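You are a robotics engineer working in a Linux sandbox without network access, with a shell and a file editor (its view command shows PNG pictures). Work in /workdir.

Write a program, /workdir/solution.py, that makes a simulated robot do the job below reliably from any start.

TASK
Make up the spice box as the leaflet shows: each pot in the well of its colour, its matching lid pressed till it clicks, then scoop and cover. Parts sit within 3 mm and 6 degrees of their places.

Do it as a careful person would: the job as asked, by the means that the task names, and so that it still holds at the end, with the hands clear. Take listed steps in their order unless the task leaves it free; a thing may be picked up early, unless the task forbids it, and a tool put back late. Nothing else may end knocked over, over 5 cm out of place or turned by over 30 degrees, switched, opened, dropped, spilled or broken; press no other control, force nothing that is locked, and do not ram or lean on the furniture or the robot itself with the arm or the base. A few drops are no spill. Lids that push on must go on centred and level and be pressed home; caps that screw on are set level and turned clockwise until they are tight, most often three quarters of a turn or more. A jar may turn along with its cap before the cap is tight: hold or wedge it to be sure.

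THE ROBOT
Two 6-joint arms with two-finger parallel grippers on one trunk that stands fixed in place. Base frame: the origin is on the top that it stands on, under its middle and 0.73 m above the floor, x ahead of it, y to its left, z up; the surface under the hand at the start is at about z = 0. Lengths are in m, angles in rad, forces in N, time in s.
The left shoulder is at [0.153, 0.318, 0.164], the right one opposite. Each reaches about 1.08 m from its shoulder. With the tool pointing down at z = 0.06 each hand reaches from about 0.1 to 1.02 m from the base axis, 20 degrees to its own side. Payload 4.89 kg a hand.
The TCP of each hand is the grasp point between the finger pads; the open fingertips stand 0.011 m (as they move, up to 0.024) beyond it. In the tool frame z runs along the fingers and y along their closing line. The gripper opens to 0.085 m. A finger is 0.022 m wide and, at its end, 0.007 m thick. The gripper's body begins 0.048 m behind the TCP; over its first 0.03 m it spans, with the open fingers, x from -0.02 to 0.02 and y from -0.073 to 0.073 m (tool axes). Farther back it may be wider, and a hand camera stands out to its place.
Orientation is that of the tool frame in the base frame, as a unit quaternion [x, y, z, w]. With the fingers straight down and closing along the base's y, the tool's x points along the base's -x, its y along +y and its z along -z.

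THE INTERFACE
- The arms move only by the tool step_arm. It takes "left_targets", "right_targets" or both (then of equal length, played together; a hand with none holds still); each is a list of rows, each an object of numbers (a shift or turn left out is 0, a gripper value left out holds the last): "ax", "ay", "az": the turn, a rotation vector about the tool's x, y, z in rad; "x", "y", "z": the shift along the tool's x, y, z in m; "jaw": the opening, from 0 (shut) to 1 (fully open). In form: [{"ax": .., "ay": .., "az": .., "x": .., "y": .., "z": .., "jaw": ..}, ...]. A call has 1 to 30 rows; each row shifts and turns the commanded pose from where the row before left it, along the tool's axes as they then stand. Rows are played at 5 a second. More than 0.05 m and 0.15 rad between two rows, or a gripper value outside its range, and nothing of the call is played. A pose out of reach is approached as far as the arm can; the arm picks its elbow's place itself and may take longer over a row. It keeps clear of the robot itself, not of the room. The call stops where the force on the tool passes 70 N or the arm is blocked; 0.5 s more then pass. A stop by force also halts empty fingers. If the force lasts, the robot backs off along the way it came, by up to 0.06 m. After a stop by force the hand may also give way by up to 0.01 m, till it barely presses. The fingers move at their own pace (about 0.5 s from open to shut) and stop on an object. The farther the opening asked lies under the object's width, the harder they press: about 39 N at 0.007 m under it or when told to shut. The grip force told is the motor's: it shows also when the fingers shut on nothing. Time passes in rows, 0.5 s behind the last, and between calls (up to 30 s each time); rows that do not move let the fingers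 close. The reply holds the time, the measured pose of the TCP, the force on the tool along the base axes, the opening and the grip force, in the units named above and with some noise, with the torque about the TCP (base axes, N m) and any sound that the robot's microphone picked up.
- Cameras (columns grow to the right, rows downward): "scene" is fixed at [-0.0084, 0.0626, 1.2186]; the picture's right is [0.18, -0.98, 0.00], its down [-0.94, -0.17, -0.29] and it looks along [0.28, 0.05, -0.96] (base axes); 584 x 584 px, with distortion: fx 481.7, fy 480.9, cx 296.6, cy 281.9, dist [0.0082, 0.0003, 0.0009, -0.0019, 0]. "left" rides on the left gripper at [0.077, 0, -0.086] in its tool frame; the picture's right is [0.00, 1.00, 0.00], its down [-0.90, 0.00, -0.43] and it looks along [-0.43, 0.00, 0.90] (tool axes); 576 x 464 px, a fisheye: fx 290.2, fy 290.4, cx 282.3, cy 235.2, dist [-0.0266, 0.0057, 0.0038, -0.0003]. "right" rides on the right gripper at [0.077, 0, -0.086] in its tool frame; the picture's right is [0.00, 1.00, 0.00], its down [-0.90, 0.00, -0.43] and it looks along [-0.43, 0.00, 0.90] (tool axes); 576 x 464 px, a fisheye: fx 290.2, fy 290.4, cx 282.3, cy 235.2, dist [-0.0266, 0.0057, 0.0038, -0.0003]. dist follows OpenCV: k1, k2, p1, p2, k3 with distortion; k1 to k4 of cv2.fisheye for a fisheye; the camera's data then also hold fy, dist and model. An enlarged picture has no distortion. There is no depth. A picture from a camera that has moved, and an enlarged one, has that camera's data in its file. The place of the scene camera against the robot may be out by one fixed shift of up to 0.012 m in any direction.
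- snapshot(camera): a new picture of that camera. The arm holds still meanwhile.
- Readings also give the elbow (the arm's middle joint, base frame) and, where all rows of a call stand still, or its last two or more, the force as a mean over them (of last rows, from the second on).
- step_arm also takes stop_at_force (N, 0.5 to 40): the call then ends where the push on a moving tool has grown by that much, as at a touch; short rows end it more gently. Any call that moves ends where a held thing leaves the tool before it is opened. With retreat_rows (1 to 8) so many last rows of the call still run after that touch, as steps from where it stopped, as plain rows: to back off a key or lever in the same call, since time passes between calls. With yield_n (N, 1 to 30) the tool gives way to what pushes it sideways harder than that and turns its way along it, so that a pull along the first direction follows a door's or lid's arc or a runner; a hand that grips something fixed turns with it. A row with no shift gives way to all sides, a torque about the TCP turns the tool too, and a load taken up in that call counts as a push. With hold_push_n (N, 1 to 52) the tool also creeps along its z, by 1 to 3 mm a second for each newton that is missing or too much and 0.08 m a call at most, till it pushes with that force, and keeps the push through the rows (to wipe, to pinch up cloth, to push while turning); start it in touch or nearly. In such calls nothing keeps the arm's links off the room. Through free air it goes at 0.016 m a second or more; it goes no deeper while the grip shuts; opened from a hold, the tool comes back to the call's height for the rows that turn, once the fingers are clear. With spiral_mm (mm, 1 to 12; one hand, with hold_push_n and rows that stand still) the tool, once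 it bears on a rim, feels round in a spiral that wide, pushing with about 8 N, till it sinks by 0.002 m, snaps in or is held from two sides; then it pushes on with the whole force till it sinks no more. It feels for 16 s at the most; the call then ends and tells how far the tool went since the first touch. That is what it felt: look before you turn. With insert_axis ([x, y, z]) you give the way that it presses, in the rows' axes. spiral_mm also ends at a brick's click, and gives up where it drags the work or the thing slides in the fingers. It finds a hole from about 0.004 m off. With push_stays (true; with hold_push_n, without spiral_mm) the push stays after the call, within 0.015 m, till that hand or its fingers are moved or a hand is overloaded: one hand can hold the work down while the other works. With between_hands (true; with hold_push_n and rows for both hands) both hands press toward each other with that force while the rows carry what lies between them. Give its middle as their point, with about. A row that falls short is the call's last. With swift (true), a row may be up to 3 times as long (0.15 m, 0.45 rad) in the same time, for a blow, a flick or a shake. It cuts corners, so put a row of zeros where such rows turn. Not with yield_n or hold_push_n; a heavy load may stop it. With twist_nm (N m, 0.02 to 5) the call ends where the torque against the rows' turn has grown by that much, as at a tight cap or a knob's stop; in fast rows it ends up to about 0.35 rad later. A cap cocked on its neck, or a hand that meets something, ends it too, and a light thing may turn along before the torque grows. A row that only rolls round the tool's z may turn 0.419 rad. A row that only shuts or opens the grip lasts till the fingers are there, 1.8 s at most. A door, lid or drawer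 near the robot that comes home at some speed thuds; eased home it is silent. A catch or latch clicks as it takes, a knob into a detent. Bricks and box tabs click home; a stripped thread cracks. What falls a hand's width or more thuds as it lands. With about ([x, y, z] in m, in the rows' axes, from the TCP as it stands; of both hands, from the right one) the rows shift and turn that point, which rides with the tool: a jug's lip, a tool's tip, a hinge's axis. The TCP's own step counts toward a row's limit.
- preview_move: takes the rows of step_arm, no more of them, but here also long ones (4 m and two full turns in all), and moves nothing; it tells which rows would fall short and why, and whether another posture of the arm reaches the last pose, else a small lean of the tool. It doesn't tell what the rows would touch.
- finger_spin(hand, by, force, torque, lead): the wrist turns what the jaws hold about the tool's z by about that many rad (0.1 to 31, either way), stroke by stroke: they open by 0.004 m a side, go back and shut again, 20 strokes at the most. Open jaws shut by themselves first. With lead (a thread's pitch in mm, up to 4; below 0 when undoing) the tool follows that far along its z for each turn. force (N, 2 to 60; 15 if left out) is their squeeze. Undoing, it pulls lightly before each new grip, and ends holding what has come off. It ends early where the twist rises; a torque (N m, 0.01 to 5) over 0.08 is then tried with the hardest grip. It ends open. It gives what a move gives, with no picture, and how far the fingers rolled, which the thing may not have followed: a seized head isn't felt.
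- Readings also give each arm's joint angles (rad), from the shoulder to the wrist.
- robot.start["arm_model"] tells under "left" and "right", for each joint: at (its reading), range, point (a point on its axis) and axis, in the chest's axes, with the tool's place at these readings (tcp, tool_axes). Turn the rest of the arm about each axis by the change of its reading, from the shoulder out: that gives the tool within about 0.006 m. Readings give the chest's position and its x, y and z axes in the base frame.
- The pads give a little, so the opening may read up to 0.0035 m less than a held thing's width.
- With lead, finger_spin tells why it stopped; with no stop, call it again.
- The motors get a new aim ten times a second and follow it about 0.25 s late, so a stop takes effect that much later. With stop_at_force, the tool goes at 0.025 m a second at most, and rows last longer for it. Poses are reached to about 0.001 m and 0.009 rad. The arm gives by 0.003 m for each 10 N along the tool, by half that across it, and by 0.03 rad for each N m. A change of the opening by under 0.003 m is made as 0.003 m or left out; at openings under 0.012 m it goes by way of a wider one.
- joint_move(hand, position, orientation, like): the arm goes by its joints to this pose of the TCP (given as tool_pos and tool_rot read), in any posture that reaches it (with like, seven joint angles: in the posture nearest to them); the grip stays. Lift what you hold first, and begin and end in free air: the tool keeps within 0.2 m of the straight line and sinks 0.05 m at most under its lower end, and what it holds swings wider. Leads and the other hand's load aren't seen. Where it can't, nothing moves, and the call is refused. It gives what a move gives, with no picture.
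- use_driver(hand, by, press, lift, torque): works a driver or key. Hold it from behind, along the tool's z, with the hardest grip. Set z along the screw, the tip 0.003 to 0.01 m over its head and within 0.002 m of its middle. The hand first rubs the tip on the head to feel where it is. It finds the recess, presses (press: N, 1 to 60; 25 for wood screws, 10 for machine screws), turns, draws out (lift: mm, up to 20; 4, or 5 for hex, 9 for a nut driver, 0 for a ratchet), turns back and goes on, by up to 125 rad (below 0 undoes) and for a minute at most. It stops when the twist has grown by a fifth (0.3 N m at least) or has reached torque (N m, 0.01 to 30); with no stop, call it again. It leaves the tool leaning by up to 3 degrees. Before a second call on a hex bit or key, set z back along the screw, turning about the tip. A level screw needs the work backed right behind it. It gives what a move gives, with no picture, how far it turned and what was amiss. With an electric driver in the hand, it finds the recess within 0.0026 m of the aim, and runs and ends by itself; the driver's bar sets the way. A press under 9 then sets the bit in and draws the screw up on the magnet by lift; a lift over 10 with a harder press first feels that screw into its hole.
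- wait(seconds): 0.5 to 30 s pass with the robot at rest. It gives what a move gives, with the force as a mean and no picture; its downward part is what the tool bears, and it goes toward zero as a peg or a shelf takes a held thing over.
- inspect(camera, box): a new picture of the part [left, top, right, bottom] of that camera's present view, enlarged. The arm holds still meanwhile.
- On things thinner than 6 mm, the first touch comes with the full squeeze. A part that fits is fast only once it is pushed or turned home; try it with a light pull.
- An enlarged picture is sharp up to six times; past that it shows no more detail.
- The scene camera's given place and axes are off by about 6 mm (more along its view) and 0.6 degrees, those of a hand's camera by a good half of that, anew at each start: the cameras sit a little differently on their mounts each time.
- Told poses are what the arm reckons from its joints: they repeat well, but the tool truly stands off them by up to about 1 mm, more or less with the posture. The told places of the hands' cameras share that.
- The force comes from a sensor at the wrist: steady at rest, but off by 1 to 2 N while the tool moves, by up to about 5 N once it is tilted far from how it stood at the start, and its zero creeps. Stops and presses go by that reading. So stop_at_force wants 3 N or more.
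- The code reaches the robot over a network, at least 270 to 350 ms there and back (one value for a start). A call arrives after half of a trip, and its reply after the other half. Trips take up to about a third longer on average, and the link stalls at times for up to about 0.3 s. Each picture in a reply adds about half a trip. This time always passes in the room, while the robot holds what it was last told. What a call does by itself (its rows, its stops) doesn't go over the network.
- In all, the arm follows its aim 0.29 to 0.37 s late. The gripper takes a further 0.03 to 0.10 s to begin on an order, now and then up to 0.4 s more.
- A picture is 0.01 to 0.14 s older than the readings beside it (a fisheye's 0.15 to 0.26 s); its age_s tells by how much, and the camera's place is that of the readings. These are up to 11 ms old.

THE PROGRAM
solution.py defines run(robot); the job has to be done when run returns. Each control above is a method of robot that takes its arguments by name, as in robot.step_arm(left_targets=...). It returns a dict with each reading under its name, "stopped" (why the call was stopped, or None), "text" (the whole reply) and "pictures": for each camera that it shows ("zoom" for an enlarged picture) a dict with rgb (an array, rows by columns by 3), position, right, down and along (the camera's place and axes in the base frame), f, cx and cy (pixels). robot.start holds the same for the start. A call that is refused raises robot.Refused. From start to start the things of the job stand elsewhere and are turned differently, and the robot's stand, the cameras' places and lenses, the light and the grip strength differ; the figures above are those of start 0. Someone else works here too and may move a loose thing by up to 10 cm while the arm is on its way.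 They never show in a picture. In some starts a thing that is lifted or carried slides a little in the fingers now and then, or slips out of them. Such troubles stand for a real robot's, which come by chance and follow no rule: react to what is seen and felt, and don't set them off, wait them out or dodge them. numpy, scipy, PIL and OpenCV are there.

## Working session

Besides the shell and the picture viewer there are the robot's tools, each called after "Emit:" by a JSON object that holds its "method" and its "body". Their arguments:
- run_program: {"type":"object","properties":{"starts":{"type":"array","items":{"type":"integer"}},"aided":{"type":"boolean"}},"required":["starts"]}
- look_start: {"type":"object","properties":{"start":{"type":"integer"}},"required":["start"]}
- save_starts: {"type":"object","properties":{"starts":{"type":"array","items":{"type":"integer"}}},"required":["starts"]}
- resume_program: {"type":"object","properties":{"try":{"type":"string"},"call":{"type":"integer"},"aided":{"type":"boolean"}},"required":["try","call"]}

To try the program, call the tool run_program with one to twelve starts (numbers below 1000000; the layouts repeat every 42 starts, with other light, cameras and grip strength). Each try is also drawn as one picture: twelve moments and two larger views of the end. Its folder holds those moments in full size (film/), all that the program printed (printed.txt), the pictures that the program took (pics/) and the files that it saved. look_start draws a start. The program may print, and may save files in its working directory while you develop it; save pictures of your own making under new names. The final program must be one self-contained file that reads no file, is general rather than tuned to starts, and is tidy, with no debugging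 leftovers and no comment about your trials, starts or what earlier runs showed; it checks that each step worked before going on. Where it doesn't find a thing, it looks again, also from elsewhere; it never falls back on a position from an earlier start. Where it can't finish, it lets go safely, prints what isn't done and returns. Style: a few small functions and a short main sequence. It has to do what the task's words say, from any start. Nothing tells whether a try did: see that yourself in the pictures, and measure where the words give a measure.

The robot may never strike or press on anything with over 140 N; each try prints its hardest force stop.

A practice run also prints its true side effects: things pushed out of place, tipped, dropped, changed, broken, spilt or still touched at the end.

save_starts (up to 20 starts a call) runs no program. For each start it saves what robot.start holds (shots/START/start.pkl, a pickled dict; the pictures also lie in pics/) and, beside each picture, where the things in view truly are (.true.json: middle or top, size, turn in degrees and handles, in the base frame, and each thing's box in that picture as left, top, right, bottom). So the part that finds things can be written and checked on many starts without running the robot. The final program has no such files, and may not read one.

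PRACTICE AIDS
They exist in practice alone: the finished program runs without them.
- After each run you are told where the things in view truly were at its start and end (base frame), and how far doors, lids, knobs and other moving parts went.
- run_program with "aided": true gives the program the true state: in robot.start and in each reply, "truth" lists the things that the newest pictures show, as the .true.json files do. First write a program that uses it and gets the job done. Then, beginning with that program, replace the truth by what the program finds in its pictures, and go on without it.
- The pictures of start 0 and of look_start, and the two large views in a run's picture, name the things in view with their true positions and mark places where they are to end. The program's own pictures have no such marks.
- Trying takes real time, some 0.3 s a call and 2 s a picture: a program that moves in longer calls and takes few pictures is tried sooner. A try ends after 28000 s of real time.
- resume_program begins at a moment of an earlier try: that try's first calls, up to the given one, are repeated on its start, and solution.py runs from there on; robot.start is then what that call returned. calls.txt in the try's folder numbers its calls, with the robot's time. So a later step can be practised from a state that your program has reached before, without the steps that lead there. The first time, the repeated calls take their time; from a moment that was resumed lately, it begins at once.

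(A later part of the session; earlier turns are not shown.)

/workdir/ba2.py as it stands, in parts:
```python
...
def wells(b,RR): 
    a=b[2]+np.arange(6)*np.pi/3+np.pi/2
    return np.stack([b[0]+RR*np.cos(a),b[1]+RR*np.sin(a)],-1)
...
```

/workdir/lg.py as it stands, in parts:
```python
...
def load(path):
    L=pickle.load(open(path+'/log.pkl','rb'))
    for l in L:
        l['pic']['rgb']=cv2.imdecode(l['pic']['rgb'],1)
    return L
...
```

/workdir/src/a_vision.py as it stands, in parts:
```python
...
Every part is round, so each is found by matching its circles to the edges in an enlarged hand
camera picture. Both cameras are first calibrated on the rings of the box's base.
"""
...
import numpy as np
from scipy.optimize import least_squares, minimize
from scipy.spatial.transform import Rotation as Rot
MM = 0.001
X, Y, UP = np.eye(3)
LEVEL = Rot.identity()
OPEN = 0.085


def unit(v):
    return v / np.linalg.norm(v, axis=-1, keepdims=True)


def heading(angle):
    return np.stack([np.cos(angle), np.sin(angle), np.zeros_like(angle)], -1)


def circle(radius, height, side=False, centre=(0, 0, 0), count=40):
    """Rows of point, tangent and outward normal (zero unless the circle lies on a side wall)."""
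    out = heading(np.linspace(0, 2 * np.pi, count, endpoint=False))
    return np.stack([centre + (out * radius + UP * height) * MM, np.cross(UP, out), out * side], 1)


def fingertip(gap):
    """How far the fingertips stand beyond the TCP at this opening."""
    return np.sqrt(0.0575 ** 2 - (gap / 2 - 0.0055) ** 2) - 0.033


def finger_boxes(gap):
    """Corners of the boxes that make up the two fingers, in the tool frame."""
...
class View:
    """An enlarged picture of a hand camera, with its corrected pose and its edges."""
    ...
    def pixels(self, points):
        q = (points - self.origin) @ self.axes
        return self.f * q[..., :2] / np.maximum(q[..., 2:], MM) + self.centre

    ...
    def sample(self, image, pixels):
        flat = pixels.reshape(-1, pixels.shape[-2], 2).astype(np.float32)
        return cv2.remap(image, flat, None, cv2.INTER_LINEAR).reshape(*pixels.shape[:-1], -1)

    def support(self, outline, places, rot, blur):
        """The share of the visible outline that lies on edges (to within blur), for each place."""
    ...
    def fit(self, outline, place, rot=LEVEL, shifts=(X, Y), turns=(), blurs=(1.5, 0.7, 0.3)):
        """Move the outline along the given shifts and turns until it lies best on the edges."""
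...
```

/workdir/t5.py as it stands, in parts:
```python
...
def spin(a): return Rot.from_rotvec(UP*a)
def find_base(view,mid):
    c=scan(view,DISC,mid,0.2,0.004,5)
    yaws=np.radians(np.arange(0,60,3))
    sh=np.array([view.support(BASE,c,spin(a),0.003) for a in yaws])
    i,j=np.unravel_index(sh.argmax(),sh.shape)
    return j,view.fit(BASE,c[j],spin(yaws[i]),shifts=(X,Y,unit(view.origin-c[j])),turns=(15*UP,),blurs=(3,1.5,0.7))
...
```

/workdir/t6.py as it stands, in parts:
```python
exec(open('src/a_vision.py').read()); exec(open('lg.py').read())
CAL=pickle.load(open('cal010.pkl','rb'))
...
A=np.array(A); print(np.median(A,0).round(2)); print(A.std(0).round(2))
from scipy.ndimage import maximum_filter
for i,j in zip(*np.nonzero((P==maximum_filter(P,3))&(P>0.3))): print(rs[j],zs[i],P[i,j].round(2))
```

```bash
cd /workdir; python - <<'EOF'
s=open('src/a_vision.py').read()
s=s.replace("from scipy.optimize import least_squares, minimize","from scipy.ndimage import maximum_filter\nfrom scipy.optimize import least_squares, linear_sum_assignment, minimize")
s=s.replace('''def circle(radius, height, side=False, centre=(0, 0, 0), count=40):
    """Rows of point, tangent and outward normal (zero unless the circle lies on a side wall)."""
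    out = heading(np.linspace(0, 2 * np.pi, count, endpoint=False))
    return np.stack([centre + (out * radius + UP * height) * MM, np.cross(UP, out), out * side], 1)
''','''def spin(angle):
    return Rot.from_rotvec(UP * angle)


def span(v):
    """The length of v as seen from above."""
    return np.hypot(v[..., 0], v[..., 1])


def circle(radius, height, side=False, count=40):
    """Rows of point, tangent and outward normal (zero unless on a side wall); sizes in mm."""
    out = heading(np.linspace(0, 2 * np.pi, count, endpoint=False))
    return np.stack([(out * radius + UP * height) * MM, np.cross(UP, out), out * side], 1)


def shifted(outline, by):
    return outline + np.outer([1, 0, 0], by)


def tint(rgb):
    """Redness, blueness and brightness, weighted so that shade and colour cast count little."""
    r, g, b = np.add(rgb, 1.0).T
    return np.stack([np.log(r / g), 2 * b / (r + g), 0.3 * np.log(r + g + b)], -1)
''')
s=s.rstrip('\n')+'''

    def scan(self, outline, middle, reach, count, step=0.003):
        """The likeliest places, near the middle and at its height, for an upright outline."""
        ticks = np.arange(-reach, reach, step)
        grid = middle + ticks[:, None, None] * X + ticks[None, :, None] * Y
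        shares = self.support(outline, grid.reshape(-1, 3), LEVEL, 0.7 * step).reshape(grid.shape[:2])
        peaks = shares == maximum_filter(shares, 7)
        return grid[peaks][np.argsort(-shares[peaks])[:count]]

    def colour_gaps(self, points, colours):
        """How far the colour at these points is from each of the given ones."""
        seen = np.median(self.sample(self.rgb, self.pixels(points))[0], 0)
        return np.linalg.norm(tint(colours) - tint(seen), axis=1)
'''
open('src/a_vision.py','w').write(s)
EOF
cat > src/b_hand.py <<'EOF'


class Trouble(Exception):
    """A step did not work and has to be tried afresh."""


def tool(yaw, lean=0.0):
    """Fingers down and the camera looking along yaw; lean tips the wrist over that way."""
    return Rot.from_euler("yz", [lean, yaw]) * DOWN


def row(start, start_rot, end, end_rot):
    values = [*start_rot.inv().apply(end - start), *(start_rot.inv() * end_rot).as_rotvec()]
    return dict(zip(("x", "y", "z", "ax", "ay", "az"), map(float, values)))


class Hand:
    """One arm with its gripper and camera."""

    def __init__(self, robot, side):
        self.robot, self.side = robot, side
        self.foot = np.array(robot.start["arm_model"][side]["point"][0]) * [1, 1, 0]
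        self.read(robot.start)
        self.aim = self.rot
        self.held = None
        self.mount = np.zeros(6)
        self.lens = robot.start["pictures"][side]
        self.lens_at = self.rot.inv().apply(self.lens["position"] - self.pos)
        self.lens_axes = self.rot.inv().apply([self.lens[k] for k in ("right", "down", "along")])

    def read(self, reply):
        self.pos = np.array(reply[self.side + "_tool_pos"])
        self.rot = Rot.from_quat(reply[self.side + "_tool_rot"])
        self.gap = reply[self.side + "_finger_gap"]
        self.stopped, self.heard = reply["stopped"], reply.get("heard") or ""

    def play(self, rows, **options):
        for first in range(0, len(rows), 30):
            self.read(self.robot.step_arm(**{self.side + "_targets": rows[first:first + 30]}, **options))
            if self.stopped:
                break
        if (self.aim.inv() * self.rot).magnitude() > 0.025:
            self.aim = self.rot
        if self.held and self.gap < self.held.kind.width - 0.006:
            lost, self.held = self.held, None
            lost.place = self.pos * [1, 1, 0]
            raise Trouble(f"the {lost} is not in the fingers")

    def path(self, poses, pace=0.028):
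        """Rows through these poses, easing in and out and never winding the wrist round."""
        rows, here = [], (self.pos, self.aim)
        for pose in poses:
            a, b = (np.r_[pos, (rot * DOWN.inv()).as_euler("xyz")] for pos, rot in (here, pose))
            count = int(max(np.linalg.norm((b - a)[:3]) / pace, np.linalg.norm((b - a)[3:]) / 0.085)) + 2
            for share in (1 - np.cos(np.linspace(0, np.pi, count + 1)[1:])) / 2:
                state = a + (b - a) * share
                there = state[:3], Rot.from_euler("xyz", state[3:]) * DOWN
                rows.append(row(*here, *there))
                here = there
        return rows

    def move(self, pos, rot=None, gap=None):
        """Go straight to a pose through free air."""
        rot = self.aim if rot is None else rot
        rows = self.path([(pos, rot)], 0.018 if self.held else 0.028)
        if gap is not None:
            rows[0]["jaw"] = gap / OPEN
        self.aim = rot
        self.play(rows)
        if self.stopped or np.linalg.norm(self.pos - pos) > 0.008:
            raise Trouble(f"the {self.side} hand did not get through")

    def rise(self, height=CRUISE):
        if self.pos[2] < height - 0.005:
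            self.move(np.r_[self.pos[:2], height])

    def settle(self, target, point=(0, 0, 0)):
        """Nudge the tool until a point that rides with it stands over the target."""
        for _ in range(4):
            error = target - self.pos - self.rot.apply(point)
            if np.linalg.norm(error * [1, 1, 0.3]) < 0.35 * MM:
                break
            self.play([row(np.zeros(3), self.aim, 0.8 * error, self.aim)])

    def feel(self, shift, step=0.002, force=4.0):
        """Move straight and slowly; True if the way was free, False if something was touched."""
        count = int(np.linalg.norm(shift) / step) + 1
        self.play([row(np.zeros(3), self.aim, shift / count, self.aim)] * count, stop_at_force=force)
        return not self.stopped

    def jaw(self, gap):
        self.play([{"jaw": float(np.clip(gap / OPEN, 0, 1))}])

    def can_follow(self, poses):
        rows = self.path(poses, 0.06)
        rows = rows if len(rows) <= 30 else None
        poses = [(self.pos, self.aim), *poses]
        rows = [row(*a, *b) for a, b in zip(poses, poses[1:])]
        return "fall short" not in self.robot.preview_move(**{self.side + "_targets": rows})["text"]

    def bearing(self, place):
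        return np.arctan2(place[1] - self.foot[1], place[0] - self.foot[0])

    def facing(self, place, distance, rot):
        """Where the TCP must be for the camera to look at a place from this far off."""
        return place - rot.apply(self.lens_axes[2] * distance + self.lens_at)

    def look(self, place, radius):
        """An enlarged picture of what lies within the radius of a place."""
        ray = self.lens_axes @ (self.rot.inv().apply(place - self.pos) - self.lens_at)
        off_axis = np.arctan2(np.hypot(*ray[:2]), ray[2])
        middle = self.lens["f"] * off_axis * unit(ray[:2] + 1e-9) + [self.lens["cx"], self.lens["cy"]]
        half = min(self.lens["f"] * np.arctan(radius / np.linalg.norm(ray)), 190)
        middle = np.clip(middle, half, np.array(self.lens["rgb"].shape[1::-1]) - half)
        box = [int(v) for v in (*(middle - half), *(middle + half))]
        picture = self.robot.inspect(camera=self.side, box=box)["pictures"]["zoom"]
        return View(picture, self.mount, self.pos + finger_boxes(self.gap) @ self.rot.as_matrix().T)
EOF
grep -n "preview" -A3 runs/00[789]*/printed.txt | head -30; python - <<'EOF'
import pickle
st=pickle.load(open('/workdir/shots/0/start.pkl','rb'))
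print(st['arm_model']['left'])
print(st['text'][:1500] if 'text' in st else st.keys())
EOF
```

```text
{'at': [-0.73566, -0.06842, 0.0, 1.5968, 1.52873, 1.57062, -0.73705], 'range': [[-2.96706, 2.96706], [-1.65806, 1.95477], [0.0, 0.0], [0.03491, 2.86234], [-1.15192, 4.76475], [-2.96706, 2.96706], [-3.05433, 3.05433]], 'point': [[0.06, 0.42, 0.0], [0.1526, 0.3177, 0.0], [0.1526, 0.3177, 0.0], [0.0431, 0.3953, 0.424], [0.3335, 0.6581, 0.4407], [0.4187, 0.564, 0.4407], [0.4929, 0.6311, 0.3407]], 'axis': [[0.0, 0.0, -1.0], [-0.6711, 0.7414, 0.0], [0.0, 0.0, 0.0], [-0.6711, 0.7414, 0.0], [0.6711, -0.7414, 0.0], [0.7414, 0.6711, 0.0003], [-0.0003, -0.0001, 1.0]], 'slides': [False, False, False, False, False, False, False], 'tcp': [0.493, 0.6311, 0.1987], 'tool_axes': [[-1.0, 0.0014, -0.0003], [0.0014, 1.0, 0.0001], [0.0003, 0.0001, -1.0]]}
time: 0.0
left_tool_pos: [0.4932, 0.6311, 0.3626]
left_tool_rot: [0.001, 1.0, 0.0, 0.0]
left_ft_force: [0.0, 0.0, 0.0]
left_moment: [0.0, 0.0, 0.0]
left_finger_gap: 0.0853
left_grasp_force: 0.0
left_joint angles: [-0.737, -0.068, 0.0, 1.597, 1.529, 1.571, -0.737]
left_elbow: [0.043, 0.3949, 0.588]
right_tool_pos: [0.4747, -0.0081, 0.3958]
right_tool_rot: [0.0, 1.0, 0.0, 0.0]
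right_ft_force: [0.0, 0.0, 0.0]
right_moment: [0.0, 0.0, 0.0]
right_finger_gap: 0.0853
right_grasp_force: 0.0
right_joint angles: [0.55, 0.192, 0.0, 1.234, 1.426, 1.571, 0.552]
right_elbow: [0.1249, -0.3719, 0.5811]
chest position: [-0.0, 0.0, 0.1641]
chest axes: [[1.0, -0.0002, 0.0], [0.0002, 1.0, 0.0], [0.0, 0.0, 1.0]]
```

```bash
cd /workdir; python - <<'EOF'
s=open('src/b_hand.py').read()
a=s.index("    def path(self"); b=s.index("    def rise(")
s=s[:a]+'''    def move(self, pos, rot=None, gap=None):
        """Go straight to a pose through free air, starting and ending gently."""
        rot = self.aim if rot is None else rot
        change = pose_numbers(pos, rot) - pose_numbers(self.pos, self.aim)
        pace = 0.018 if self.held else 0.028
        count = int(max(np.linalg.norm(change[:3]) / pace, np.linalg.norm(change[3:]) / 0.085)) + 2
        rows = rows_between((self.pos, self.aim), (pos, rot), count)
        if gap is not None:
            rows[0]["jaw"] = gap / OPEN
        self.aim = rot
        self.play(rows)
        if self.stopped or np.linalg.norm(self.pos - pos) > 0.008:
            raise Trouble(f"the {self.side} hand did not get through")

'''+s[b:]
a=s.index("        rows = self.path(poses, 0.06)"); b=s.index('        return "fall short"')
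s=s[:a]+'''        poses = [(self.pos, self.aim), *poses]
        rows = [r for a, b in zip(poses, poses[1:]) for r in rows_between(a, b, 2)]
'''+s[b:]
s=s.replace('''class Hand:
''','''def pose_numbers(pos, rot):
    return np.r_[pos, (rot * DOWN.inv()).as_euler("xyz")]


def rows_between(start, end, count):
    """Rows that ease from one pose to another and never turn the hand round the back way."""
    shares = (1 - np.cos(np.linspace(0, np.pi, count + 1))) / 2
    states = np.outer(1 - shares, pose_numbers(*start)) + np.outer(shares, pose_numbers(*end))
    poses = [(state[:3], Rot.from_euler("xyz", state[3:]) * DOWN) for state in states]
    return [row(*a, *b) for a, b in zip(poses, poses[1:])]


class Hand:
''')
open('src/b_hand.py','w').write(s)
s=open('src/a_vision.py').read()
s=s.replace("OPEN = 0.085\n","DOWN = Rot.from_quat([0, 1, 0, 0])\nOPEN = 0.085\nCRUISE = 0.135\n")
open('src/a_vision.py','w').write(s)
EOF
cat > src/c_parts.py <<'EOF'


# Spices in the leaflet's order, with the colour of their lid and well and of the spice itself.
SPICES = ("mint", "turmeric", "chilli", "pepper", "cumin", "salt")
PAINTS = ((72, 118, 53), (196, 151, 36), (155, 48, 37), (44, 40, 38), (195, 101, 38), (57, 84, 131))
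POWDERS = ((62, 65, 33), (136, 86, 18), (96, 30, 22), (38, 32, 28), (74, 51, 27), (179, 170, 155))

DECK = 0.026
WELLS = 0.0669 * heading(np.radians(np.arange(0, 360, 60.0)))
RING = np.vstack([circle(26.7, 26), circle(30.4, 26)])
DISC = np.vstack([circle(100.8, 26, count=120), circle(6.7, 26, count=12)])
EMPTY_BASE = np.vstack([DISC, *(shifted(RING, well) for well in WELLS)])


@dataclass(eq=False)
class Kind:
    """The shape of a part, with heights from its foot, and how it is handled."""
    name: str
    outline: np.ndarray
    bulk: tuple             # radius and height of the cylinders that it fills
    width: float            # between the pads
    grip: float             # height of the fingertips
    mouth: np.ndarray       # outline of what takes it
    brim: float             # height of that mouth above the table
    seat: float             # height of its foot in the box
    colours: tuple = ()
    patch: tuple = ()       # radius and height in mm where its colour shows

    @property
    def radius(self):
        return max(radius for radius, _ in self.bulk)

    @property
    def height(self):
        return max(height for _, height in self.bulk)


POT = Kind("pot", np.vstack([circle(25.9, 40), circle(23.8, 40), circle(26.1, 22.2, True), circle(25.6, 0.3, True)]),
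           ((0.026, 0.040),), 0.052, 0.026, RING, DECK, 0.008, POWDERS, (9, 32.6))
LID = Kind("lid", np.vstack([circle(25.9, 9.2), circle(9, 22.4, count=24), circle(7, 24.3, count=24),
                             circle(25.8, 5.9, True)]),
           ((0.026, 0.009), (0.009, 0.0243)), 0.018, 0.011, shifted(POT.outline[:80], UP * POT.seat), 0.048, 0.042,
           PAINTS, (20, 9.2))
SCOOP = Kind("scoop", np.vstack([circle(11, 59.8), circle(7.9, 59.8), circle(11, 37.5, True),
                                 circle(5.5, 0.7, True, 20)]),
             ((0.011, 0.060),), 0.022, 0.042, circle(6.7, 26), DECK, 0.008)
COVER = Kind("cover", np.vstack([circle(12, 91), circle(14.9, 87), circle(11, 67.2, True),
                                 circle(101.6, 67, count=60), circle(104.6, 67, count=60)]),
             ((0.107, 0.067), (0.015, 0.091)), 0.030, 0.074, DISC, DECK, 0.008)


@dataclass(eq=False)
class Part:
    kind: Kind
    spice: str = ""
    place: np.ndarray = None    # the middle of its foot
    seated: bool = False

    def __str__(self):
        return f"{self.spice} {self.kind.name}".strip()


def spice_of(view, kind, place, rot=LEVEL):
    if not kind.colours:
        return ""
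    return SPICES[view.colour_gaps(place + rot.apply(circle(*kind.patch)[:, 0]), kind.colours).argmin()]


def examine(hand, kind, guess):
    """Look closely for an upright part about here; gives its place and spice, or None."""
    view = hand.look(guess + UP * kind.height / 2, max(kind.radius, kind.height / 2) + 0.015)
    guess = view.scan(kind.outline, guess, 0.01, 1, 0.002)[0]
    place, _, share = view.fit(kind.outline, guess, shifts=(X, Y, 2 * unit(view.origin - guess)))
    note("examine", kind.name, place, share)
    if share > 0.55 and -0.008 < place[2] < 0.06:
        return place, spice_of(view, kind, place)
    return None


def hand_points(gap):
    """Points all over the fingers and the camera, in the tool frame."""
    camera = list(product((0.0, 0.1), (-0.035, 0.035), (-0.15, -0.07)))
    wrist = list(product((-0.038, 0.038), (-0.038, 0.038), (-0.15, -0.078)))
    grid = np.array(list(product(np.linspace(0, 1, 5), repeat=3)))
    return np.vstack([np.min(box, 0) + grid * np.ptp(box, 0) for box in (*finger_boxes(gap), camera, wrist)])


def grasp_pose(kind, place, yaw, lean):
    """The tool's pose for holding a part, with the lower corner of the fingertips at its grip height."""
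    rot, off = tool(yaw, lean), 0.012 * np.sin(lean)
    return place + UP * (kind.grip + (0.011 - off) * np.sin(lean)) - rot.apply([-off, 0, fingertip(kind.width)]), rot


def ranked_poses(hand, kind, place, gap, leans, others):
    """Yaws and leans for holding a part at this place, the roomiest and plainest first."""
    points, ranked = hand_points(gap), []
    for turn, lean in product(np.radians(np.arange(-90, 91, 7.5)), leans):
        yaw = hand.bearing(place) + turn
        pos, rot = grasp_pose(kind, place, yaw, lean)
        world = pos + rot.apply(points)
        room = min([0.012] + [np.maximum(span(world - at) - radius, world[:, 2] - at[2] - height).min()
                              for at, bulk in others for radius, height in bulk])
        wrist = span(pos - rot.apply(UP * 0.242) - hand.foot)
        if room > 0.001 and wrist > 0.25 and abs(yaw) < 3.0:
            ranked.append((room - 0.02 * lean - 0.001 * abs(turn) - 0.05 * wrist * (lean > 0), yaw, lean))
    return [entry[1:] for entry in sorted(ranked, reverse=True)]
EOF
cat > src/d_job.py <<'EOF'


class Job:
    """What is known of the box and its parts, and the steps that put them together."""

    def __init__(self, robot):
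        self.hands = [Hand(robot, "right"), Hand(robot, "left")]
        self.parts = [Part(kind, spice) for kind in (POT, LID) for spice in SPICES] + [Part(SCOOP), Part(COVER)]
        self.base, self.turn, self.wells = None, LEVEL, {"": np.zeros(3)}

    def seat(self, part):
        return self.base + self.turn.apply(self.wells[part.spice]) + UP * part.kind.seat

    def obstacles(self, but):
        found = [(self.seat(p) if p.seated else p.place, p.kind.bulk) for p in self.parts
                 if p is not but and p.place is not None]
        return [*found, (self.base, ((0.107, DECK),))]

    def hand_for(self, place):
        """The nearer hand, with the other one out of its way."""
        hand, other = sorted(self.hands, key=lambda h: span(h.foot - place))
        self.rest(other)
        return hand

    def rest(self, hand):
        home = hand.foot + [0.31, 0, 0.26]
        if np.linalg.norm(hand.pos - home) > 0.01:
            hand.rise()
            hand.move(home, tool(0), OPEN)

    def overlook(self, hand, spot, yaw=0.0):
        out = (spot + 0.02 * heading(yaw) - hand.foot) * [1, 1, 0]
        hand.rise()
        hand.move(hand.foot + unit(out) * max(span(out), 0.28) + UP * 0.28, tool(yaw), OPEN)
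        return hand.look(spot, 0.25)

    def match_base(self, view, outline, middle, yaws):
        """Search a picture for the base; gives its place, its turn and how well it fits."""
        places = view.scan(DISC, middle, 0.22, 5, 0.004)
        shares = np.array([view.support(outline, places, spin(yaw), 0.003) for yaw in yaws])
        i, j = np.unravel_index(shares.argmax(), shares.shape)
        return view.fit(outline, places[j], spin(yaws[i]), turns=(15 * UP,), blurs=(4, 2, 1))

    def find_base(self):
        for spot in SPOTS:
            hand = self.hand_for(spot)
            view = self.overlook(hand, spot)
            place, turn, share = self.match_base(view, EMPTY_BASE, spot, np.radians(np.arange(0, 60, 3)))
            note("find_base", place, share)
            if share > 0.5:
                self.base, self.turn = place, turn
                return
        raise Trouble("the base is not to be seen")

    def calibrate(self, hand):
        """Work out how the camera sits on the hand from four views of the wells, and name the wells."""
        self.rest(self.hands[hand is self.hands[0]])
        sights, gaps = [], 0
        for turn, lean, distance in ((-0.9, 0, 0.3), (-1.55, 0, 0.2), (-0.1, 0.45, 0.2), (1.45, 0, 0.2)):
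            rot = tool(hand.bearing(self.base) - turn * np.sign(hand.foot[1]), lean)
            hand.move(hand.facing(self.base + UP * DECK, distance, rot), rot, OPEN)
            view = hand.look(self.base + UP * DECK, 0.12)
            place, rot, share = view.fit(EMPTY_BASE, self.base, self.turn, (X, Y, unit(view.origin - self.base)),
                                         (15 * UP, 10 * X, 10 * Y), (5, 2.5, 1, 0.5))
            if share < 0.6:
                raise Trouble("the base is not where it was")
            rings = [view.fit(RING, place + rot.apply(well), rot, blurs=(0.7, 0.3))[0] for well in WELLS]
            gaps += np.array([view.colour_gaps(at + rot.apply(circle(28.5, 26)[:, 0]), PAINTS) for at in rings])
            sights.append((view, unit((rings + rot.apply(UP * DECK) - view.origin) @ view.axes)))

        def misses(x):
            rings = np.r_[x[6:8], DECK] + spin(x[8]).apply(WELLS)
            seen = [(rings - view.pose(x[:6])[0]) @ view.pose(x[:6])[1] for view, _ in sights]
            return np.r_[np.ravel(np.cross(seen, [rays for _, rays in sights])) / (0.2 * MM), x[:6] / 0.015]

        best = least_squares(misses, np.r_[hand.mount, self.base[:2], self.turn.as_rotvec()[2]],
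                             loss="soft_l1", x_scale=MM)
        note("calibrate", hand.side, best.x * 1e3, best.cost)
        if np.median(np.abs(best.fun)) > 1.5:
            raise Trouble("the views of the base do not agree")
        hand.mount, self.base, self.turn = best.x[:6], np.r_[best.x[6:8], 0], spin(best.x[8])
        self.wells.update({SPICES[j]: WELLS[i] for i, j in zip(*linear_sum_assignment(gaps))})

    def prepare(self):
        self.find_base()
        for hand in self.hands:
            self.calibrate(hand)

    def track_base(self, hand):
        """Check where the base stands now, with what is in it."""
        seated = [shifted(p.kind.outline, self.wells[p.spice] + UP * p.kind.seat) for p in self.parts if p.seated]
        outline = np.vstack([EMPTY_BASE, *seated])
        view = hand.look(self.base + UP * DECK, 0.13)
        place, turn, share = view.fit(outline, self.base, self.turn, turns=(15 * UP,))
        note("track_base", place - self.base, share)
        if share < 0.35:
            hand.rise(0.25)
            yaws = self.turn.as_rotvec()[2] + np.radians(np.arange(-30, 30, 3))
            place, turn, share = self.match_base(hand.look(self.base, 0.25), outline, self.base, yaws)
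            if share > 0.35:
                self.base, self.turn = place, turn
            raise Trouble("the base is not where it was")
        self.base, self.turn = place, turn

    def survey(self, spot, yaw):
        """Note every loose part that stands upright around this spot."""
        hand = self.hand_for(spot)
        view = self.overlook(hand, spot, yaw)
        for kind in (POT, LID, SCOOP, COVER):
            loose = {p.spice: p for p in self.parts if p.kind is kind and not p.seated}
            for guess in view.scan(kind.outline, spot + UP * 0.004, 0.27, 2 * len(loose)):
                if view.fit(kind.outline, guess, blurs=(1.5, 0.7))[2] > 0.35:
                    found = examine(hand, kind, guess)
                    if found and found[1] in loose:
                        loose[found[1]].place = found[0]

    def search(self, part):
        spots = sorted(SPOTS, key=lambda s: -s[1] if part.place is None else span(s - part.place))
        part.place = None
        for yaw, spot in product((0.0, 0.7), spots):
            self.survey(spot, -yaw * np.sign(spot[1]))
            if part.place is not None:
                return
        raise Trouble(f"the {part} is not to be seen")

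    def choose_pose(self, hand, part, place, gap, leans):
        for yaw, lean in ranked_poses(hand, part.kind, place, gap, leans, self.obstacles(part))[:12]:
            pos, rot = grasp_pose(part.kind, place, yaw, lean)
            if hand.can_follow([(np.r_[pos[:2], CRUISE + 0.02], rot), (pos, rot)]):
                note("pose", str(part), np.degrees([yaw, lean]))
                return yaw, lean
        raise Trouble(f"there is no room to hold the {part}")

    def pick(self, part):
        """Come down on a part in two stages, looking at it before each, and grip it."""
        kind = part.kind
        hand = self.hand_for(part.place)
        opening = kind.width + 0.016
        hand.rise()
        yaw, lean = self.choose_pose(hand, part, part.place, opening, np.radians([0, 10, 15, 20, 25, 30, 35]))
        pos, rot = grasp_pose(kind, part.place, yaw, lean)
        hand.move(np.r_[pos[:2], max(CRUISE, pos[2] + 0.05)], rot, OPEN)
        for above, step in ((kind.height - kind.grip + 0.008, 0.005), (0.0, 0.002)):
            found = examine(hand, kind, part.place)
            if not found or found[1] != part.spice:
                raise Lost(f"the {part} is not where it was")
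            part.place = found[0]
            pos, rot = grasp_pose(kind, part.place, yaw, lean)
            hand.move(np.r_[pos[:2], hand.pos[2]], gap=opening)
            hand.feel(pos + UP * above - hand.pos, step)
            if hand.pos[2] > pos[2] + above + 0.003:
                raise Lost(f"something is in the way of the {part}")
        hand.jaw(kind.width - 0.012)
        note("grip", hand.gap, hand.pos - pos)
        if abs(hand.gap - kind.width) > 0.004:
            hand.jaw(opening)
            raise Lost(f"the {part} did not come between the fingers")
        hand.held, hand.lean = part, lean
        hand.offset, hand.tilt = hand.rot.inv().apply(part.place - hand.pos), hand.rot.inv()
        return hand

    def measure_held(self, hand):
        """See how the part sits in the fingers, in case it has slid or tilted."""
        kind = hand.held.kind
        place, rot = hand.pos + hand.rot.apply(hand.offset), hand.rot * hand.tilt
        view = hand.look(place + UP * kind.height * 0.6, max(kind.radius, kind.height / 2) + 0.012)
        lever = 1 / max(kind.radius, kind.height / 2)
        seen, rot, share = view.fit(kind.outline, place, rot, (X, Y, UP), (lever * X, lever * Y), (2, 1, 0.5, 0.25))
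        note("held", (seen - place) * 1e3, np.degrees(rot.apply(UP)[:2]), share)
        if share < 0.5:
            raise Trouble(f"the {hand.held} sits badly in the fingers")
        hand.offset, hand.tilt = hand.rot.inv().apply(seen - hand.pos), hand.rot.inv() * rot
        return Rot.from_rotvec(np.cross(rot.apply(UP), UP)) * hand.rot

    def carry(self, hand, goal, rot):
        """Lift the held part just over what stands in the way and bring its foot over the goal."""
        start, part = hand.pos + hand.rot.apply(hand.offset), hand.held
        track = np.linspace(start, goal, 30)
        height = 0.016 + max([0.048] + [at[2] + top for at, bulk in self.obstacles(part) for radius, top in bulk
                                        if span(track - at).min() < radius + part.kind.radius + 0.02])
        hand.move(hand.pos + UP * max(height - start[2], 0))
        hand.move(np.r_[goal[:2], height] - rot.apply(hand.offset), rot)

    def insert(self, hand, part):
        """Bring the held part over its seat, line it up by eye and lower it until it rests."""
        kind = part.kind
        yaw, lean = self.choose_pose(hand, part, self.seat(part), kind.width + 0.010, [hand.lean])
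        self.carry(hand, self.seat(part) + 0.03 * heading(yaw) * (kind is not COVER), tool(yaw, lean))
        self.track_base(hand)
        guess = self.seat(part) * [1, 1, 0]
        view = hand.look(guess + UP * kind.brim, kind.radius + 0.015)
        mouth, _, share = view.fit(kind.mouth, guess, blurs=(1, 0.5, 0.25))
        note("mouth", (mouth - guess) * 1e3, share)
        if share < 0.4:
            raise Trouble(f"the seat of the {part} is not clear")
        rot = self.measure_held(hand)
        hand.move(np.r_[mouth[:2], (hand.pos + hand.rot.apply(hand.offset))[2]] - rot.apply(hand.offset), rot)
        hand.feel(mouth + UP * (kind.brim + 0.005) - hand.pos - hand.rot.apply(hand.offset), 0.004)
        hand.settle(mouth + UP * (kind.brim + 0.005), hand.offset)
        touched = not hand.feel(-UP * (kind.brim + 0.009 - kind.seat), 0.0015, 5)
        foot = hand.pos + hand.rot.apply(hand.offset)
        note("seated", touched, (foot - mouth - UP * kind.seat) * 1e3)
        if not touched or foot[2] > kind.seat + 0.0035:
            raise Trouble(f"the {part} did not go in")
        hand.held, part.place = None, foot
        hand.jaw(kind.width + 0.010)
        hand.move(np.r_[hand.pos[:2], max(CRUISE, hand.pos[2] + 0.04)])

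    def check_seated(self, hand, part):
        found = examine(hand, part.kind, self.seat(part))
        if not found or found[1] != part.spice or np.linalg.norm(found[0] - self.seat(part)) > 0.004:
            raise Lost(f"the {part} does not sit in its place")
        part.place = found[0]

    def press(self, hand, lid):
        """Press on the knob with shut fingers until the lid clicks."""
        top = np.r_[lid.place[:2], LID.seat + LID.height + fingertip(0)]
        hand.move(np.r_[top[:2], hand.pos[2]], tool(hand.bearing(top)), 0.0)
        hand.feel(top + UP * 0.008 - hand.pos, 0.005)
        hand.settle(top + UP * 0.008)
        hand.feel(-UP * 0.012)
        for force in (35, 50):
            hand.play([{}] * 10, hold_push_n=force)
            note("press", force, hand.heard, (hand.pos - top) * 1e3)
            if "snap" in hand.heard or "click" in hand.heard:
                return hand.rise()
        raise Trouble(f"the {lid} did not click")

    def install(self, part):
        hand = next((h for h in self.hands if h.held), None)
        if hand is None:
            if part.place is None or part.lost:
                self.search(part)
            hand = self.pick(part)
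        self.insert(hand, part)
        self.check_seated(hand, part)
        if part.kind is LID:
            self.press(hand, part)
        part.seated = True


class Lost(Trouble):
    pass


SPOTS = np.array([[0.34, -0.001, 0], [0.33, 0.27, 0], [0.31, -0.33, 0]])


def run(robot):
    job = Job(robot)
    job.prepare()
    job.survey(SPOTS[2], 0)
    for part in job.parts:
        part.lost = False
        for attempt in range(4):
            try:
                note("==", str(part))
                job.install(part)
                break
            except Trouble as trouble:
                print(trouble)
                part.lost = True
        else:
            print("not done:", part)
            break
    for hand in job.hands:
        job.rest(hand)
EOF
cat > src/debug.py <<'EOF'


# ---- practice harness ----
import pickle as _pk, traceback as _tb
_LOG = []; _NOTES = []; _R = [None]
_look = Hand.look
def note(*a):
    f = lambda x: ('[' + ' '.join(('%.4f' if np.abs(x).max() < 0.7 and len(x) == 3 and a[0] in ('examine', 'find_base', 'track_base', 'grip') else '%.1f') % v for v in x) + ']') if isinstance(x, np.ndarray) else ('%.3f' % x if isinstance(x, (float, np.floating)) else str(x))
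    _NOTES.append(f'{_R[0].n:4d} p{len(_LOG) - 1:<3d} {_R[0].time:6.1f} ' + ' '.join(map(f, a)))
_print = print
def print(*a):
    note('PRINT', *a); _print(f'[{_R[0].n}]', *a)
class _Rb:
    def __init__(s, r): s.r = r; s.start = r.start; s.truth = None; s.time = 0; s.n = 0
    def __getattr__(s, name):
        def call(**kw):
            out = getattr(s.r, name)(**kw); s.n += 1
            if out.get('pictures'): s.truth = out.get('truth')
            s.time = out.get('time', s.time)
            if out.get('heard') and out['heard'] != 'snap': print('heard', out['heard'])
            if out.get('stopped') and 'as much as was asked' not in out['stopped']: print('stopped', out['stopped'][:150])
            return out
        return call
def _look2(self, place, radius):
    v = _look(self, place, radius)
    pic = dict(rgb=cv2.imencode('.jpg', v.rgb, [cv2.IMWRITE_JPEG_QUALITY, 97])[1], f=v.f, cx=v.centre[0], cy=v.centre[1], position=v.told[0])
    pic.update(zip(('right', 'down', 'along'), v.told[1].as_matrix().T))
    _LOG.append(dict(name=_tb.extract_stack()[-2].name, side=self.side, pos=self.pos, rot=self.rot.as_quat(), gap=self.gap, mount=self.mount.copy(),
                     pic=pic, truth=self.robot.truth, place=np.array(place), held=str(self.held), call=self.robot.n))
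    return v
Hand.look = _look2
_run = run
def run(robot):
    _R[0] = _Rb(robot)
    try: _run(_R[0])
    finally:
        _pk.dump(_LOG, open('log.pkl', 'wb')); open('notes.txt', 'w').write('\n'.join(_NOTES) + '\n')
        _print('calls', _R[0].n, 'pictures', len(_LOG), 'time', _R[0].time)
EOF
cat > mk.sh <<'EOF'
cat src/a_vision.py src/b_hand.py src/c_parts.py src/d_job.py src/debug.py > solution.py && python -c "import ast;ast.parse(open('solution.py').read())" && python -c "import solution" && echo built
EOF
sh mk.sh; df -h /workdir | tail -1; du -sh runs
```

```text
built
/dev/vda        252G  1.8G   80G   3% /
373M	runs
```

Emit:
{"method": "run_program", "body": {"starts": [0], "aided": true}}

```text
start 0: the program crashed; ended at 9 s after 5 calls; force stops 0; side effects: none; picture: runs/011_start0/film.png
truly, at the start (base frame, m): spice box base middle [0.35, -0.052, 0.013], turned -87.0 degrees; chilli pot middle [0.391, 0.235, 0.024], turned -86.0 degrees; turmeric pot middle [0.301, 0.317, 0.024], turned -86.0 degrees; mint pot middle [0.397, 0.149, 0.024], turned -86.0 degrees; salt pot middle [0.312, 0.143, 0.024], turned -86.0 degrees; cumin pot middle [0.306, 0.23, 0.024], turned -86.0 degrees; pepper pot middle [0.385, 0.322, 0.024], turned -86.0 degrees; spice scoop middle [0.466, 0.24, 0.034], turned -86.0 degrees; spice box cover middle [0.366, -0.334, 0.05], turned -92.0 degrees; chilli lid middle [0.22, 0.224, 0.016], turned -86.0 degrees; turmeric lid middle [0.201, -0.415, 0.016], turned -92.0 degrees; mint lid middle [0.207, -0.241, 0.016], turned -92.0 degrees; salt lid middle [0.215, 0.311, 0.016], turned -86.0 degrees; cumin lid middle [0.226, 0.137, 0.016], turned -86.0 degrees; pepper lid middle [0.204, -0.328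, 0.016], turned -92.0 degrees; spice box leaflet middle [0.634, -0.05, 0.133], turned -90.0 degrees
truly, at the end (base frame, m): spice box base middle [0.35, -0.052, 0.013], turned -87.0 degrees; chilli pot middle [0.391, 0.235, 0.024], turned -86.0 degrees; turmeric pot middle [0.301, 0.317, 0.024], turned -86.0 degrees; mint pot middle [0.397, 0.149, 0.024], turned -86.0 degrees; salt pot middle [0.312, 0.143, 0.024], turned -86.0 degrees; cumin pot middle [0.306, 0.23, 0.024], turned -86.0 degrees; pepper pot middle [0.385, 0.322, 0.024], turned -86.0 degrees; spice scoop middle [0.466, 0.24, 0.034], turned -86.0 degrees; spice box cover middle [0.366, -0.334, 0.05], turned -92.0 degrees; chilli lid middle [0.22, 0.224, 0.016], turned -86.0 degrees; turmeric lid middle [0.201, -0.415, 0.016], turned -92.0 degrees; mint lid middle [0.207, -0.241, 0.016], turned -92.0 degrees; salt lid middle [0.215, 0.311, 0.016], turned -86.0 degrees; cumin lid middle [0.226, 0.137, 0.016], turned -86.0 degrees; pepper lid middle [0.204, -0.328, 0.016], turned -92.0 degrees; spice pot tray middle [0.341, 0.232, 0.01], turned -86.0 degrees
calls 5 pictures 2 time 8.7
Traceback (most recent call last):
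  File "solution.py", line 682, in run
    try: _run(_R[0])
         ~~~~^^^^^^^
  File "solution.py", line 631, in run
    job.prepare()
    ~~~~~~~~~~~^^
  File "solution.py", line 467, in prepare
    self.calibrate(hand)
    ~~~~~~~~~~~~~~^^^^^^
  File "solution.py", line 448, in calibrate
    gaps += np.array([view.colour_gaps(at + rot.apply(circle(28.5, 26)[:, 0]), PAINTS) for at in rings])
                      ~~~~~~~~~~~~~~~~^^^^^^^^^^^^^^^^^^^^^^^^^^^^^^^^^^^^^^^^^^^^^^^^
  File "solution.py", line 157, in colour_gaps
    return np.linalg.norm(tint(colours) - tint(seen), axis=1)
                                          ~~~~^^^^^^
  File "solution.py", line 52, in tint
    r, g, b = np.add(rgb, 1.0).T
    ^^^^^^^
TypeError: cannot unpack non-iterable numpy.float64 object
```

```bash
cd /workdir; sed -i 's/self.pixels(points))\[0\], 0)/self.pixels(points)), 0)/' src/a_vision.py; sh mk.sh
```

```text
built
```

Emit:
{"method": "run_program", "body": {"starts": [0], "aided": true}}

```text
start 0: the program ran to its end; ended at 513 s after 288 calls; force stops 0; side effects: none; picture: runs/012_start0/film.png
truly, at the start (base frame, m): spice box base middle [0.35, -0.052, 0.013], turned -87.0 degrees; chilli pot middle [0.391, 0.235, 0.024], turned -86.0 degrees; turmeric pot middle [0.301, 0.317, 0.024], turned -86.0 degrees; mint pot middle [0.397, 0.149, 0.024], turned -86.0 degrees; salt pot middle [0.312, 0.143, 0.024], turned -86.0 degrees; cumin pot middle [0.306, 0.23, 0.024], turned -86.0 degrees; pepper pot middle [0.385, 0.322, 0.024], turned -86.0 degrees; spice scoop middle [0.466, 0.24, 0.034], turned -86.0 degrees; spice box cover middle [0.366, -0.334, 0.05], turned -92.0 degrees; chilli lid middle [0.22, 0.224, 0.016],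 turned -86.0 degrees; turmeric lid middle [0.201, -0.415, 0.016], turned -92.0 degrees; mint lid middle [0.207, -0.241, 0.016], turned -92.0 degrees; salt lid middle [0.215, 0.311, 0.016], turned -86.0 degrees; cumin lid middle [0.226, 0.137, 0.016], turned -86.0 degrees; pepper lid middle [0.204, -0.328, 0.016], turned -92.0 degrees; spice box leaflet middle [0.634, -0.05, 0.133], turned -90.0 degrees
truly, at the end (base frame, m): spice box base middle [0.35, -0.052, 0.013], turned -87.0 degrees; chilli pot middle [0.354, -0.119, 0.028], turned -163.0 degrees; turmeric pot middle [0.41, -0.082, 0.028], turned -110.0 degrees; mint pot middle [0.426, 0.008, 0.046], turned -102.0 degrees; salt pot middle [0.347, 0.014, 0.028], turned -41.0 degrees; cumin pot middle [0.291, -0.023, 0.028], turned -111.0 degrees; pepper pot middle [0.294, -0.089, 0.028], turned -135.0 degrees; spice scoop middle [0.466, 0.24, 0.034], turned -86.0 degrees; spice box cover middle [0.366, -0.334, 0.05], turned -92.0 degrees; chilli lid middle [0.22, 0.224, 0.016], turned -86.0 degrees; turmeric lid middle [0.201, -0.415, 0.016], turned -92.0 degrees; mint lid middle [0.426, 0.008, 0.072], turned -74.0 degrees; salt lid middle [0.215, 0.311, 0.016], turned -86.0 degrees; cumin lid middle [0.226, 0.137, 0.016], turned -86.0 degrees; pepper lid middle [0.204, -0.328, 0.016], turned -92.0 degrees; spice cover tray middle [0.325, -0.332, 0.006], turned -92.0 degrees
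[226] the mint lid sits badly in the fingers
[252] the right hand did not get through
[281] the seat of the mint lid is not clear
[286] the seat of the mint lid is not clear
[286] not done: mint lid
calls 288 pictures 109 time 512.4
```

```bash
cd /workdir; cat runs/012_start0/notes.txt
```

```text
   3 p0      5.6 find_base [0.3512 -0.0537 0.0000] 0.613
  11 p4     23.9 calibrate right [-0.9 -1.7 5.9 4.3 3.7 0.3 350.3 -52.3 583.5] 6.628
  21 p8     53.1 calibrate left [-2.6 3.9 5.9 -1.7 1.5 -8.1 349.7 -53.0 582.8] 3.146
  27 p10    65.8 examine pot [0.3940 -0.1053 0.0170] 0.269
  28 p11    65.8 examine pot [0.3456 -0.1348 0.0107] 0.262
  29 p12    65.8 examine pot [0.2063 -0.4075 0.0022] 0.396
  30 p13    65.8 examine pot [0.2896 -0.1211 0.0305] 0.295
  31 p14    65.8 examine pot [0.2088 -0.3281 0.0008] 0.576
  32 p15    65.8 examine pot [0.2116 -0.2484 0.0015] 0.411
  33 p16    65.8 examine lid [0.2019 -0.4146 0.0037] 0.831
  34 p17    65.8 examine lid [0.2049 -0.3277 0.0037] 0.866
  35 p18    65.8 examine lid [0.2078 -0.2409 0.0038] 0.815
  36 p19    65.8 examine lid [0.2965 -0.0778 -0.0047] 0.173
  37 p20    65.8 examine scoop [0.2083 -0.2441 -0.0247] 0.240
  38 p21    65.8 examine cover [0.3663 -0.3335 0.0045] 0.761
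  38 p21    65.8 == mint pot
  42 p23    85.2 examine pot [0.3909 0.2357 0.0039] 0.924
  43 p24    85.2 examine pot [0.3850 0.3224 0.0041] 0.853
  44 p25    85.2 examine pot [0.3380 0.0477 0.0287] 0.333
  45 p26    85.2 examine pot [0.3904 0.0216 0.0288] 0.353
  46 p27    85.2 examine pot [0.3966 0.1490 0.0040] 0.897
  47 p28    85.2 examine pot [0.3119 0.1434 0.0041] 0.777
  48 p29    85.2 examine pot [0.3063 0.2298 -0.0044] 0.665
  49 p30    85.2 examine pot [0.2911 0.0055 0.0181] 0.197
  50 p31    85.2 examine pot [0.3003 0.3167 0.0039] 0.988
  51 p32    85.2 examine pot [0.2160 0.3093 -0.0125] 0.243
  52 p33    85.2 examine pot [0.2250 0.2277 0.0009] 0.365
  53 p34    85.2 examine pot [0.2305 0.1482 0.0012] 0.382
  54 p35    85.2 examine lid [0.2203 0.2243 0.0034] 0.868
  55 p36    85.2 examine lid [0.2263 0.1378 0.0040] 0.780
  56 p37    85.2 examine lid [0.2144 0.3111 0.0034] 0.781
  57 p38    85.2 examine lid [0.3968 0.1489 0.0342] 0.543
  58 p39    85.2 examine lid [0.3893 0.2361 0.0252] 0.474
  59 p40    85.2 examine lid [0.3835 0.3216 0.0383] 0.506
  60 p41    85.2 examine lid [0.3008 0.3182 0.0116] 0.391
  61 p42    85.2 examine lid [0.3058 0.2300 0.0180] 0.500
  62 p43    85.2 examine lid [0.3495 0.0059 -0.0040] 0.139
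  63 p44    85.2 examine scoop [0.4668 0.2405 0.0023] 0.809
  64 p44    85.2 pose mint pot [-38.8 0.0]
  66 p45   110.8 examine pot [0.3966 0.1480 0.0041] 1.022
  69 p46   116.8 examine pot [0.3968 0.1482 0.0036] 1.005
  72 p46   124.2 grip 0.052 [-0.0001 0.0005 -0.0002]
  73 p46   124.2 pose mint pot [-51.6 0.0]
  76 p47   130.1 track_base [0.0001 0.0000 0.0000] 0.741
  77 p48   130.1 mouth [0.2 -0.2 0.0] 0.735
  78 p49   130.1 held [0.5 -0.4 -0.1] [-0.1 0.3] 0.844
  83 p49   143.5 seated True [-0.1 -0.3 -0.3]
  86 p50   146.8 examine pot [0.4053 -0.0161 0.0082] 0.918
  86 p50   146.8 == turmeric pot
  87 p50   146.8 pose turmeric pot [-30.8 0.0]
  89 p51   151.9 examine pot [0.3006 0.3164 0.0040] 1.029
  92 p52   158.0 examine pot [0.3006 0.3163 0.0040] 0.978
  95 p52   165.1 grip 0.052 [0.0010 0.0003 -0.0006]
  96 p52   165.1 pose turmeric pot [-55.2 0.0]
  99 p53   173.8 track_base [-0.0001 -0.0007 0.0000] 0.810
 100 p54   173.8 mouth [0.0 0.1 0.0] 0.640
 101 p55   173.8 held [0.6 -0.7 -0.6] [0.2 -0.1] 0.869
 106 p55   187.6 seated True [0.3 -0.4 -0.8]
 109 p56   191.1 examine pot [0.4100 -0.0828 0.0081] 0.875
 109 p56   191.1 == chilli pot
 110 p56   191.1 pose chilli pot [-29.1 0.0]
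 112 p57   195.9 examine pot [0.3909 0.2350 0.0040] 0.999
 115 p58   201.9 examine pot [0.3909 0.2348 0.0037] 1.002
 118 p58   209.0 grip 0.052 [-0.0001 -0.0003 -0.0002]
 119 p58   209.0 pose chilli pot [-106.5 0.0]
 122 p59   217.1 track_base [-0.0004 0.0003 0.0000] 0.738
 123 p60   217.1 mouth [0.1 0.0 0.0] 0.767
 124 p61   217.1 held [-0.7 -0.9 -0.3] [0.0 0.5] 0.821
 131 p61   233.6 seated True [-0.6 -0.1 -0.7]
 134 p62   236.8 examine pot [0.3530 -0.1195 0.0079] 0.900
 134 p62   236.8 == pepper pot
 135 p62   236.8 pose pepper pot [-16.7 0.0]
 137 p63   243.0 examine pot [0.3854 0.3219 0.0041] 0.989
 140 p64   249.0 examine pot [0.3853 0.3217 0.0036] 1.043
 143 p64   256.3 grip 0.052 [0.0002 0.0001 0.0000]
 144 p64   256.3 pose pepper pot [-65.4 0.0]
 147 p65   265.0 track_base [0.0004 0.0005 0.0000] 0.620
 148 p66   265.0 mouth [0.1 -0.1 0.0] 0.811
 149 p67   265.0 held [0.2 -0.7 0.4] [-0.5 0.2] 0.852
 156 p67   281.1 seated True [-0.3 0.1 -0.2]
 159 p68   284.4 examine pot [0.2934 -0.0894 0.0081] 0.931
 159 p68   284.4 == cumin pot
 160 p68   284.4 pose cumin pot [-37.7 0.0]
 162 p69   289.3 examine pot [0.3060 0.2295 0.0040] 1.004
 165 p70   295.3 examine pot [0.3062 0.2295 0.0039] 1.017
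 168 p70   302.4 grip 0.052 [0.0004 0.0001 -0.0003]
 169 p70   302.4 pose cumin pot [-62.6 0.0]
 172 p71   309.2 track_base [-0.0002 -0.0001 0.0000] 0.460
 173 p72   309.2 mouth [0.3 -0.1 0.0] 0.707
 174 p73   309.2 held [-0.0 -0.0 0.2] [-0.2 -0.4] 0.874
 181 p73   325.3 seated True [0.2 -0.5 0.0]
 184 p74   328.6 examine pot [0.2906 -0.0236 0.0079] 0.955
 184 p74   328.6 == salt pot
 185 p74   328.6 pose salt pot [-47.7 0.0]
 187 p75   332.4 examine pot [0.3118 0.1423 0.0039] 0.997
 190 p76   338.6 examine pot [0.3119 0.1424 0.0038] 0.939
 193 p76   345.6 grip 0.052 [-0.0001 0.0002 -0.0001]
 194 p76   345.6 pose salt pot [-2.4 0.0]
 197 p77   351.2 track_base [0.0003 0.0003 0.0000] 0.496
 198 p78   351.2 mouth [0.1 0.0 0.0] 0.731
 199 p79   351.2 held [-0.3 -0.0 0.1] [0.1 -0.1] 0.881
 206 p79   367.3 seated True [0.8 -0.3 -0.2]
 209 p80   370.7 examine pot [0.3470 0.0139 0.0082] 0.845
 209 p80   370.7 == mint lid
 211 p80   375.8 pose mint lid [118.0 10.0]
 213 p81   382.6 examine lid [0.2076 -0.2409 0.0035] 0.966
 216 p82   389.2 examine lid [0.2075 -0.2408 0.0033] 0.959
 219 p82   396.1 grip 0.018 [0.0005 0.0002 0.0007]
 220 p82   396.1 pose mint lid [-40.5 10.0]
 224 p83   407.4 track_base [0.0005 0.0003 0.0000] 0.586
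 225 p84   407.4 mouth [-0.3 0.1 0.0] 0.678
 226 p85   407.4 held [1.1 -2.0 -3.7] [-4.3 5.8] 0.488
 226 p85   407.4 PRINT the mint lid sits badly in the fingers
 226 p85   407.4 == mint lid
 227 p85   407.4 pose mint lid [139.4 10.0]
 231 p86   421.1 track_base [0.0002 0.0004 0.0000] 0.545
 232 p87   421.1 mouth [-0.7 -0.3 0.0] 0.637
 233 p88   421.1 held [0.1 0.4 0.5] [-0.2 -0.3] 0.849
 240 p88   435.1 seated True [0.3 -0.1 1.0]
 243 p89   438.2 examine lid [0.4067 -0.0156 0.0432] 1.017
 251 p89   457.0 press 35 snap [0.6 0.0 -0.6]
 252 p89   458.7 PRINT the right hand did not get through
 252 p89   458.7 == mint lid
 256 p91   463.6 examine lid [0.2264 0.1376 0.0039] 0.891
 257 p92   463.6 examine lid [0.2206 0.2243 0.0043] 0.858
 258 p93   463.6 examine lid [0.4245 -0.0900 -0.0020] 0.375
 259 p94   463.6 examine lid [0.3600 -0.1272 0.0053] 0.357
 260 p95   463.6 examine lid [0.2953 -0.0863 0.0298] 0.374
 261 p96   463.6 examine lid [0.4071 -0.0141 0.0425] 0.998
 262 p97   463.6 examine lid [0.2908 -0.0211 0.0272] 0.380
 263 p98   463.6 examine lid [0.5804 0.0403 0.0312] 0.379
 264 p99   463.6 examine lid [0.3472 0.0145 0.0244] 0.456
 265 p100  463.6 examine lid [0.5581 -0.1431 0.0001] 0.427
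 266 p101  463.6 examine scoop [0.4665 0.2415 0.0038] 0.895
 267 p102  463.6 examine scoop [0.5140 -0.1194 0.0129] 0.527
 268 p102  463.6 pose mint lid [49.5 0.0]
 270 p103  482.4 examine lid [0.4070 -0.0148 0.0419] 0.992
 273 p104  487.7 examine lid [0.4072 -0.0146 0.0419] 0.995
 276 p104  494.7 grip 0.018 [0.0007 -0.0005 0.0002]
 277 p104  494.7 pose mint lid [49.4 0.0]
 280 p105  498.4 track_base [0.0002 -0.0001 0.0000] 0.555
 281 p106  498.4 mouth [-6.7 -3.7 0.0] 0.219
 281 p106  498.4 PRINT the seat of the mint lid is not clear
 281 p106  498.4 == mint lid
 282 p106  498.4 pose mint lid [49.4 0.0]
 285 p107  503.1 track_base [0.0001 -0.0000 0.0000] 0.566
 286 p108  503.1 mouth [-5.1 -7.7 0.0] 0.188
 286 p108  503.1 PRINT the seat of the mint lid is not clear
 286 p108  503.1 PRINT not done: mint lid
```

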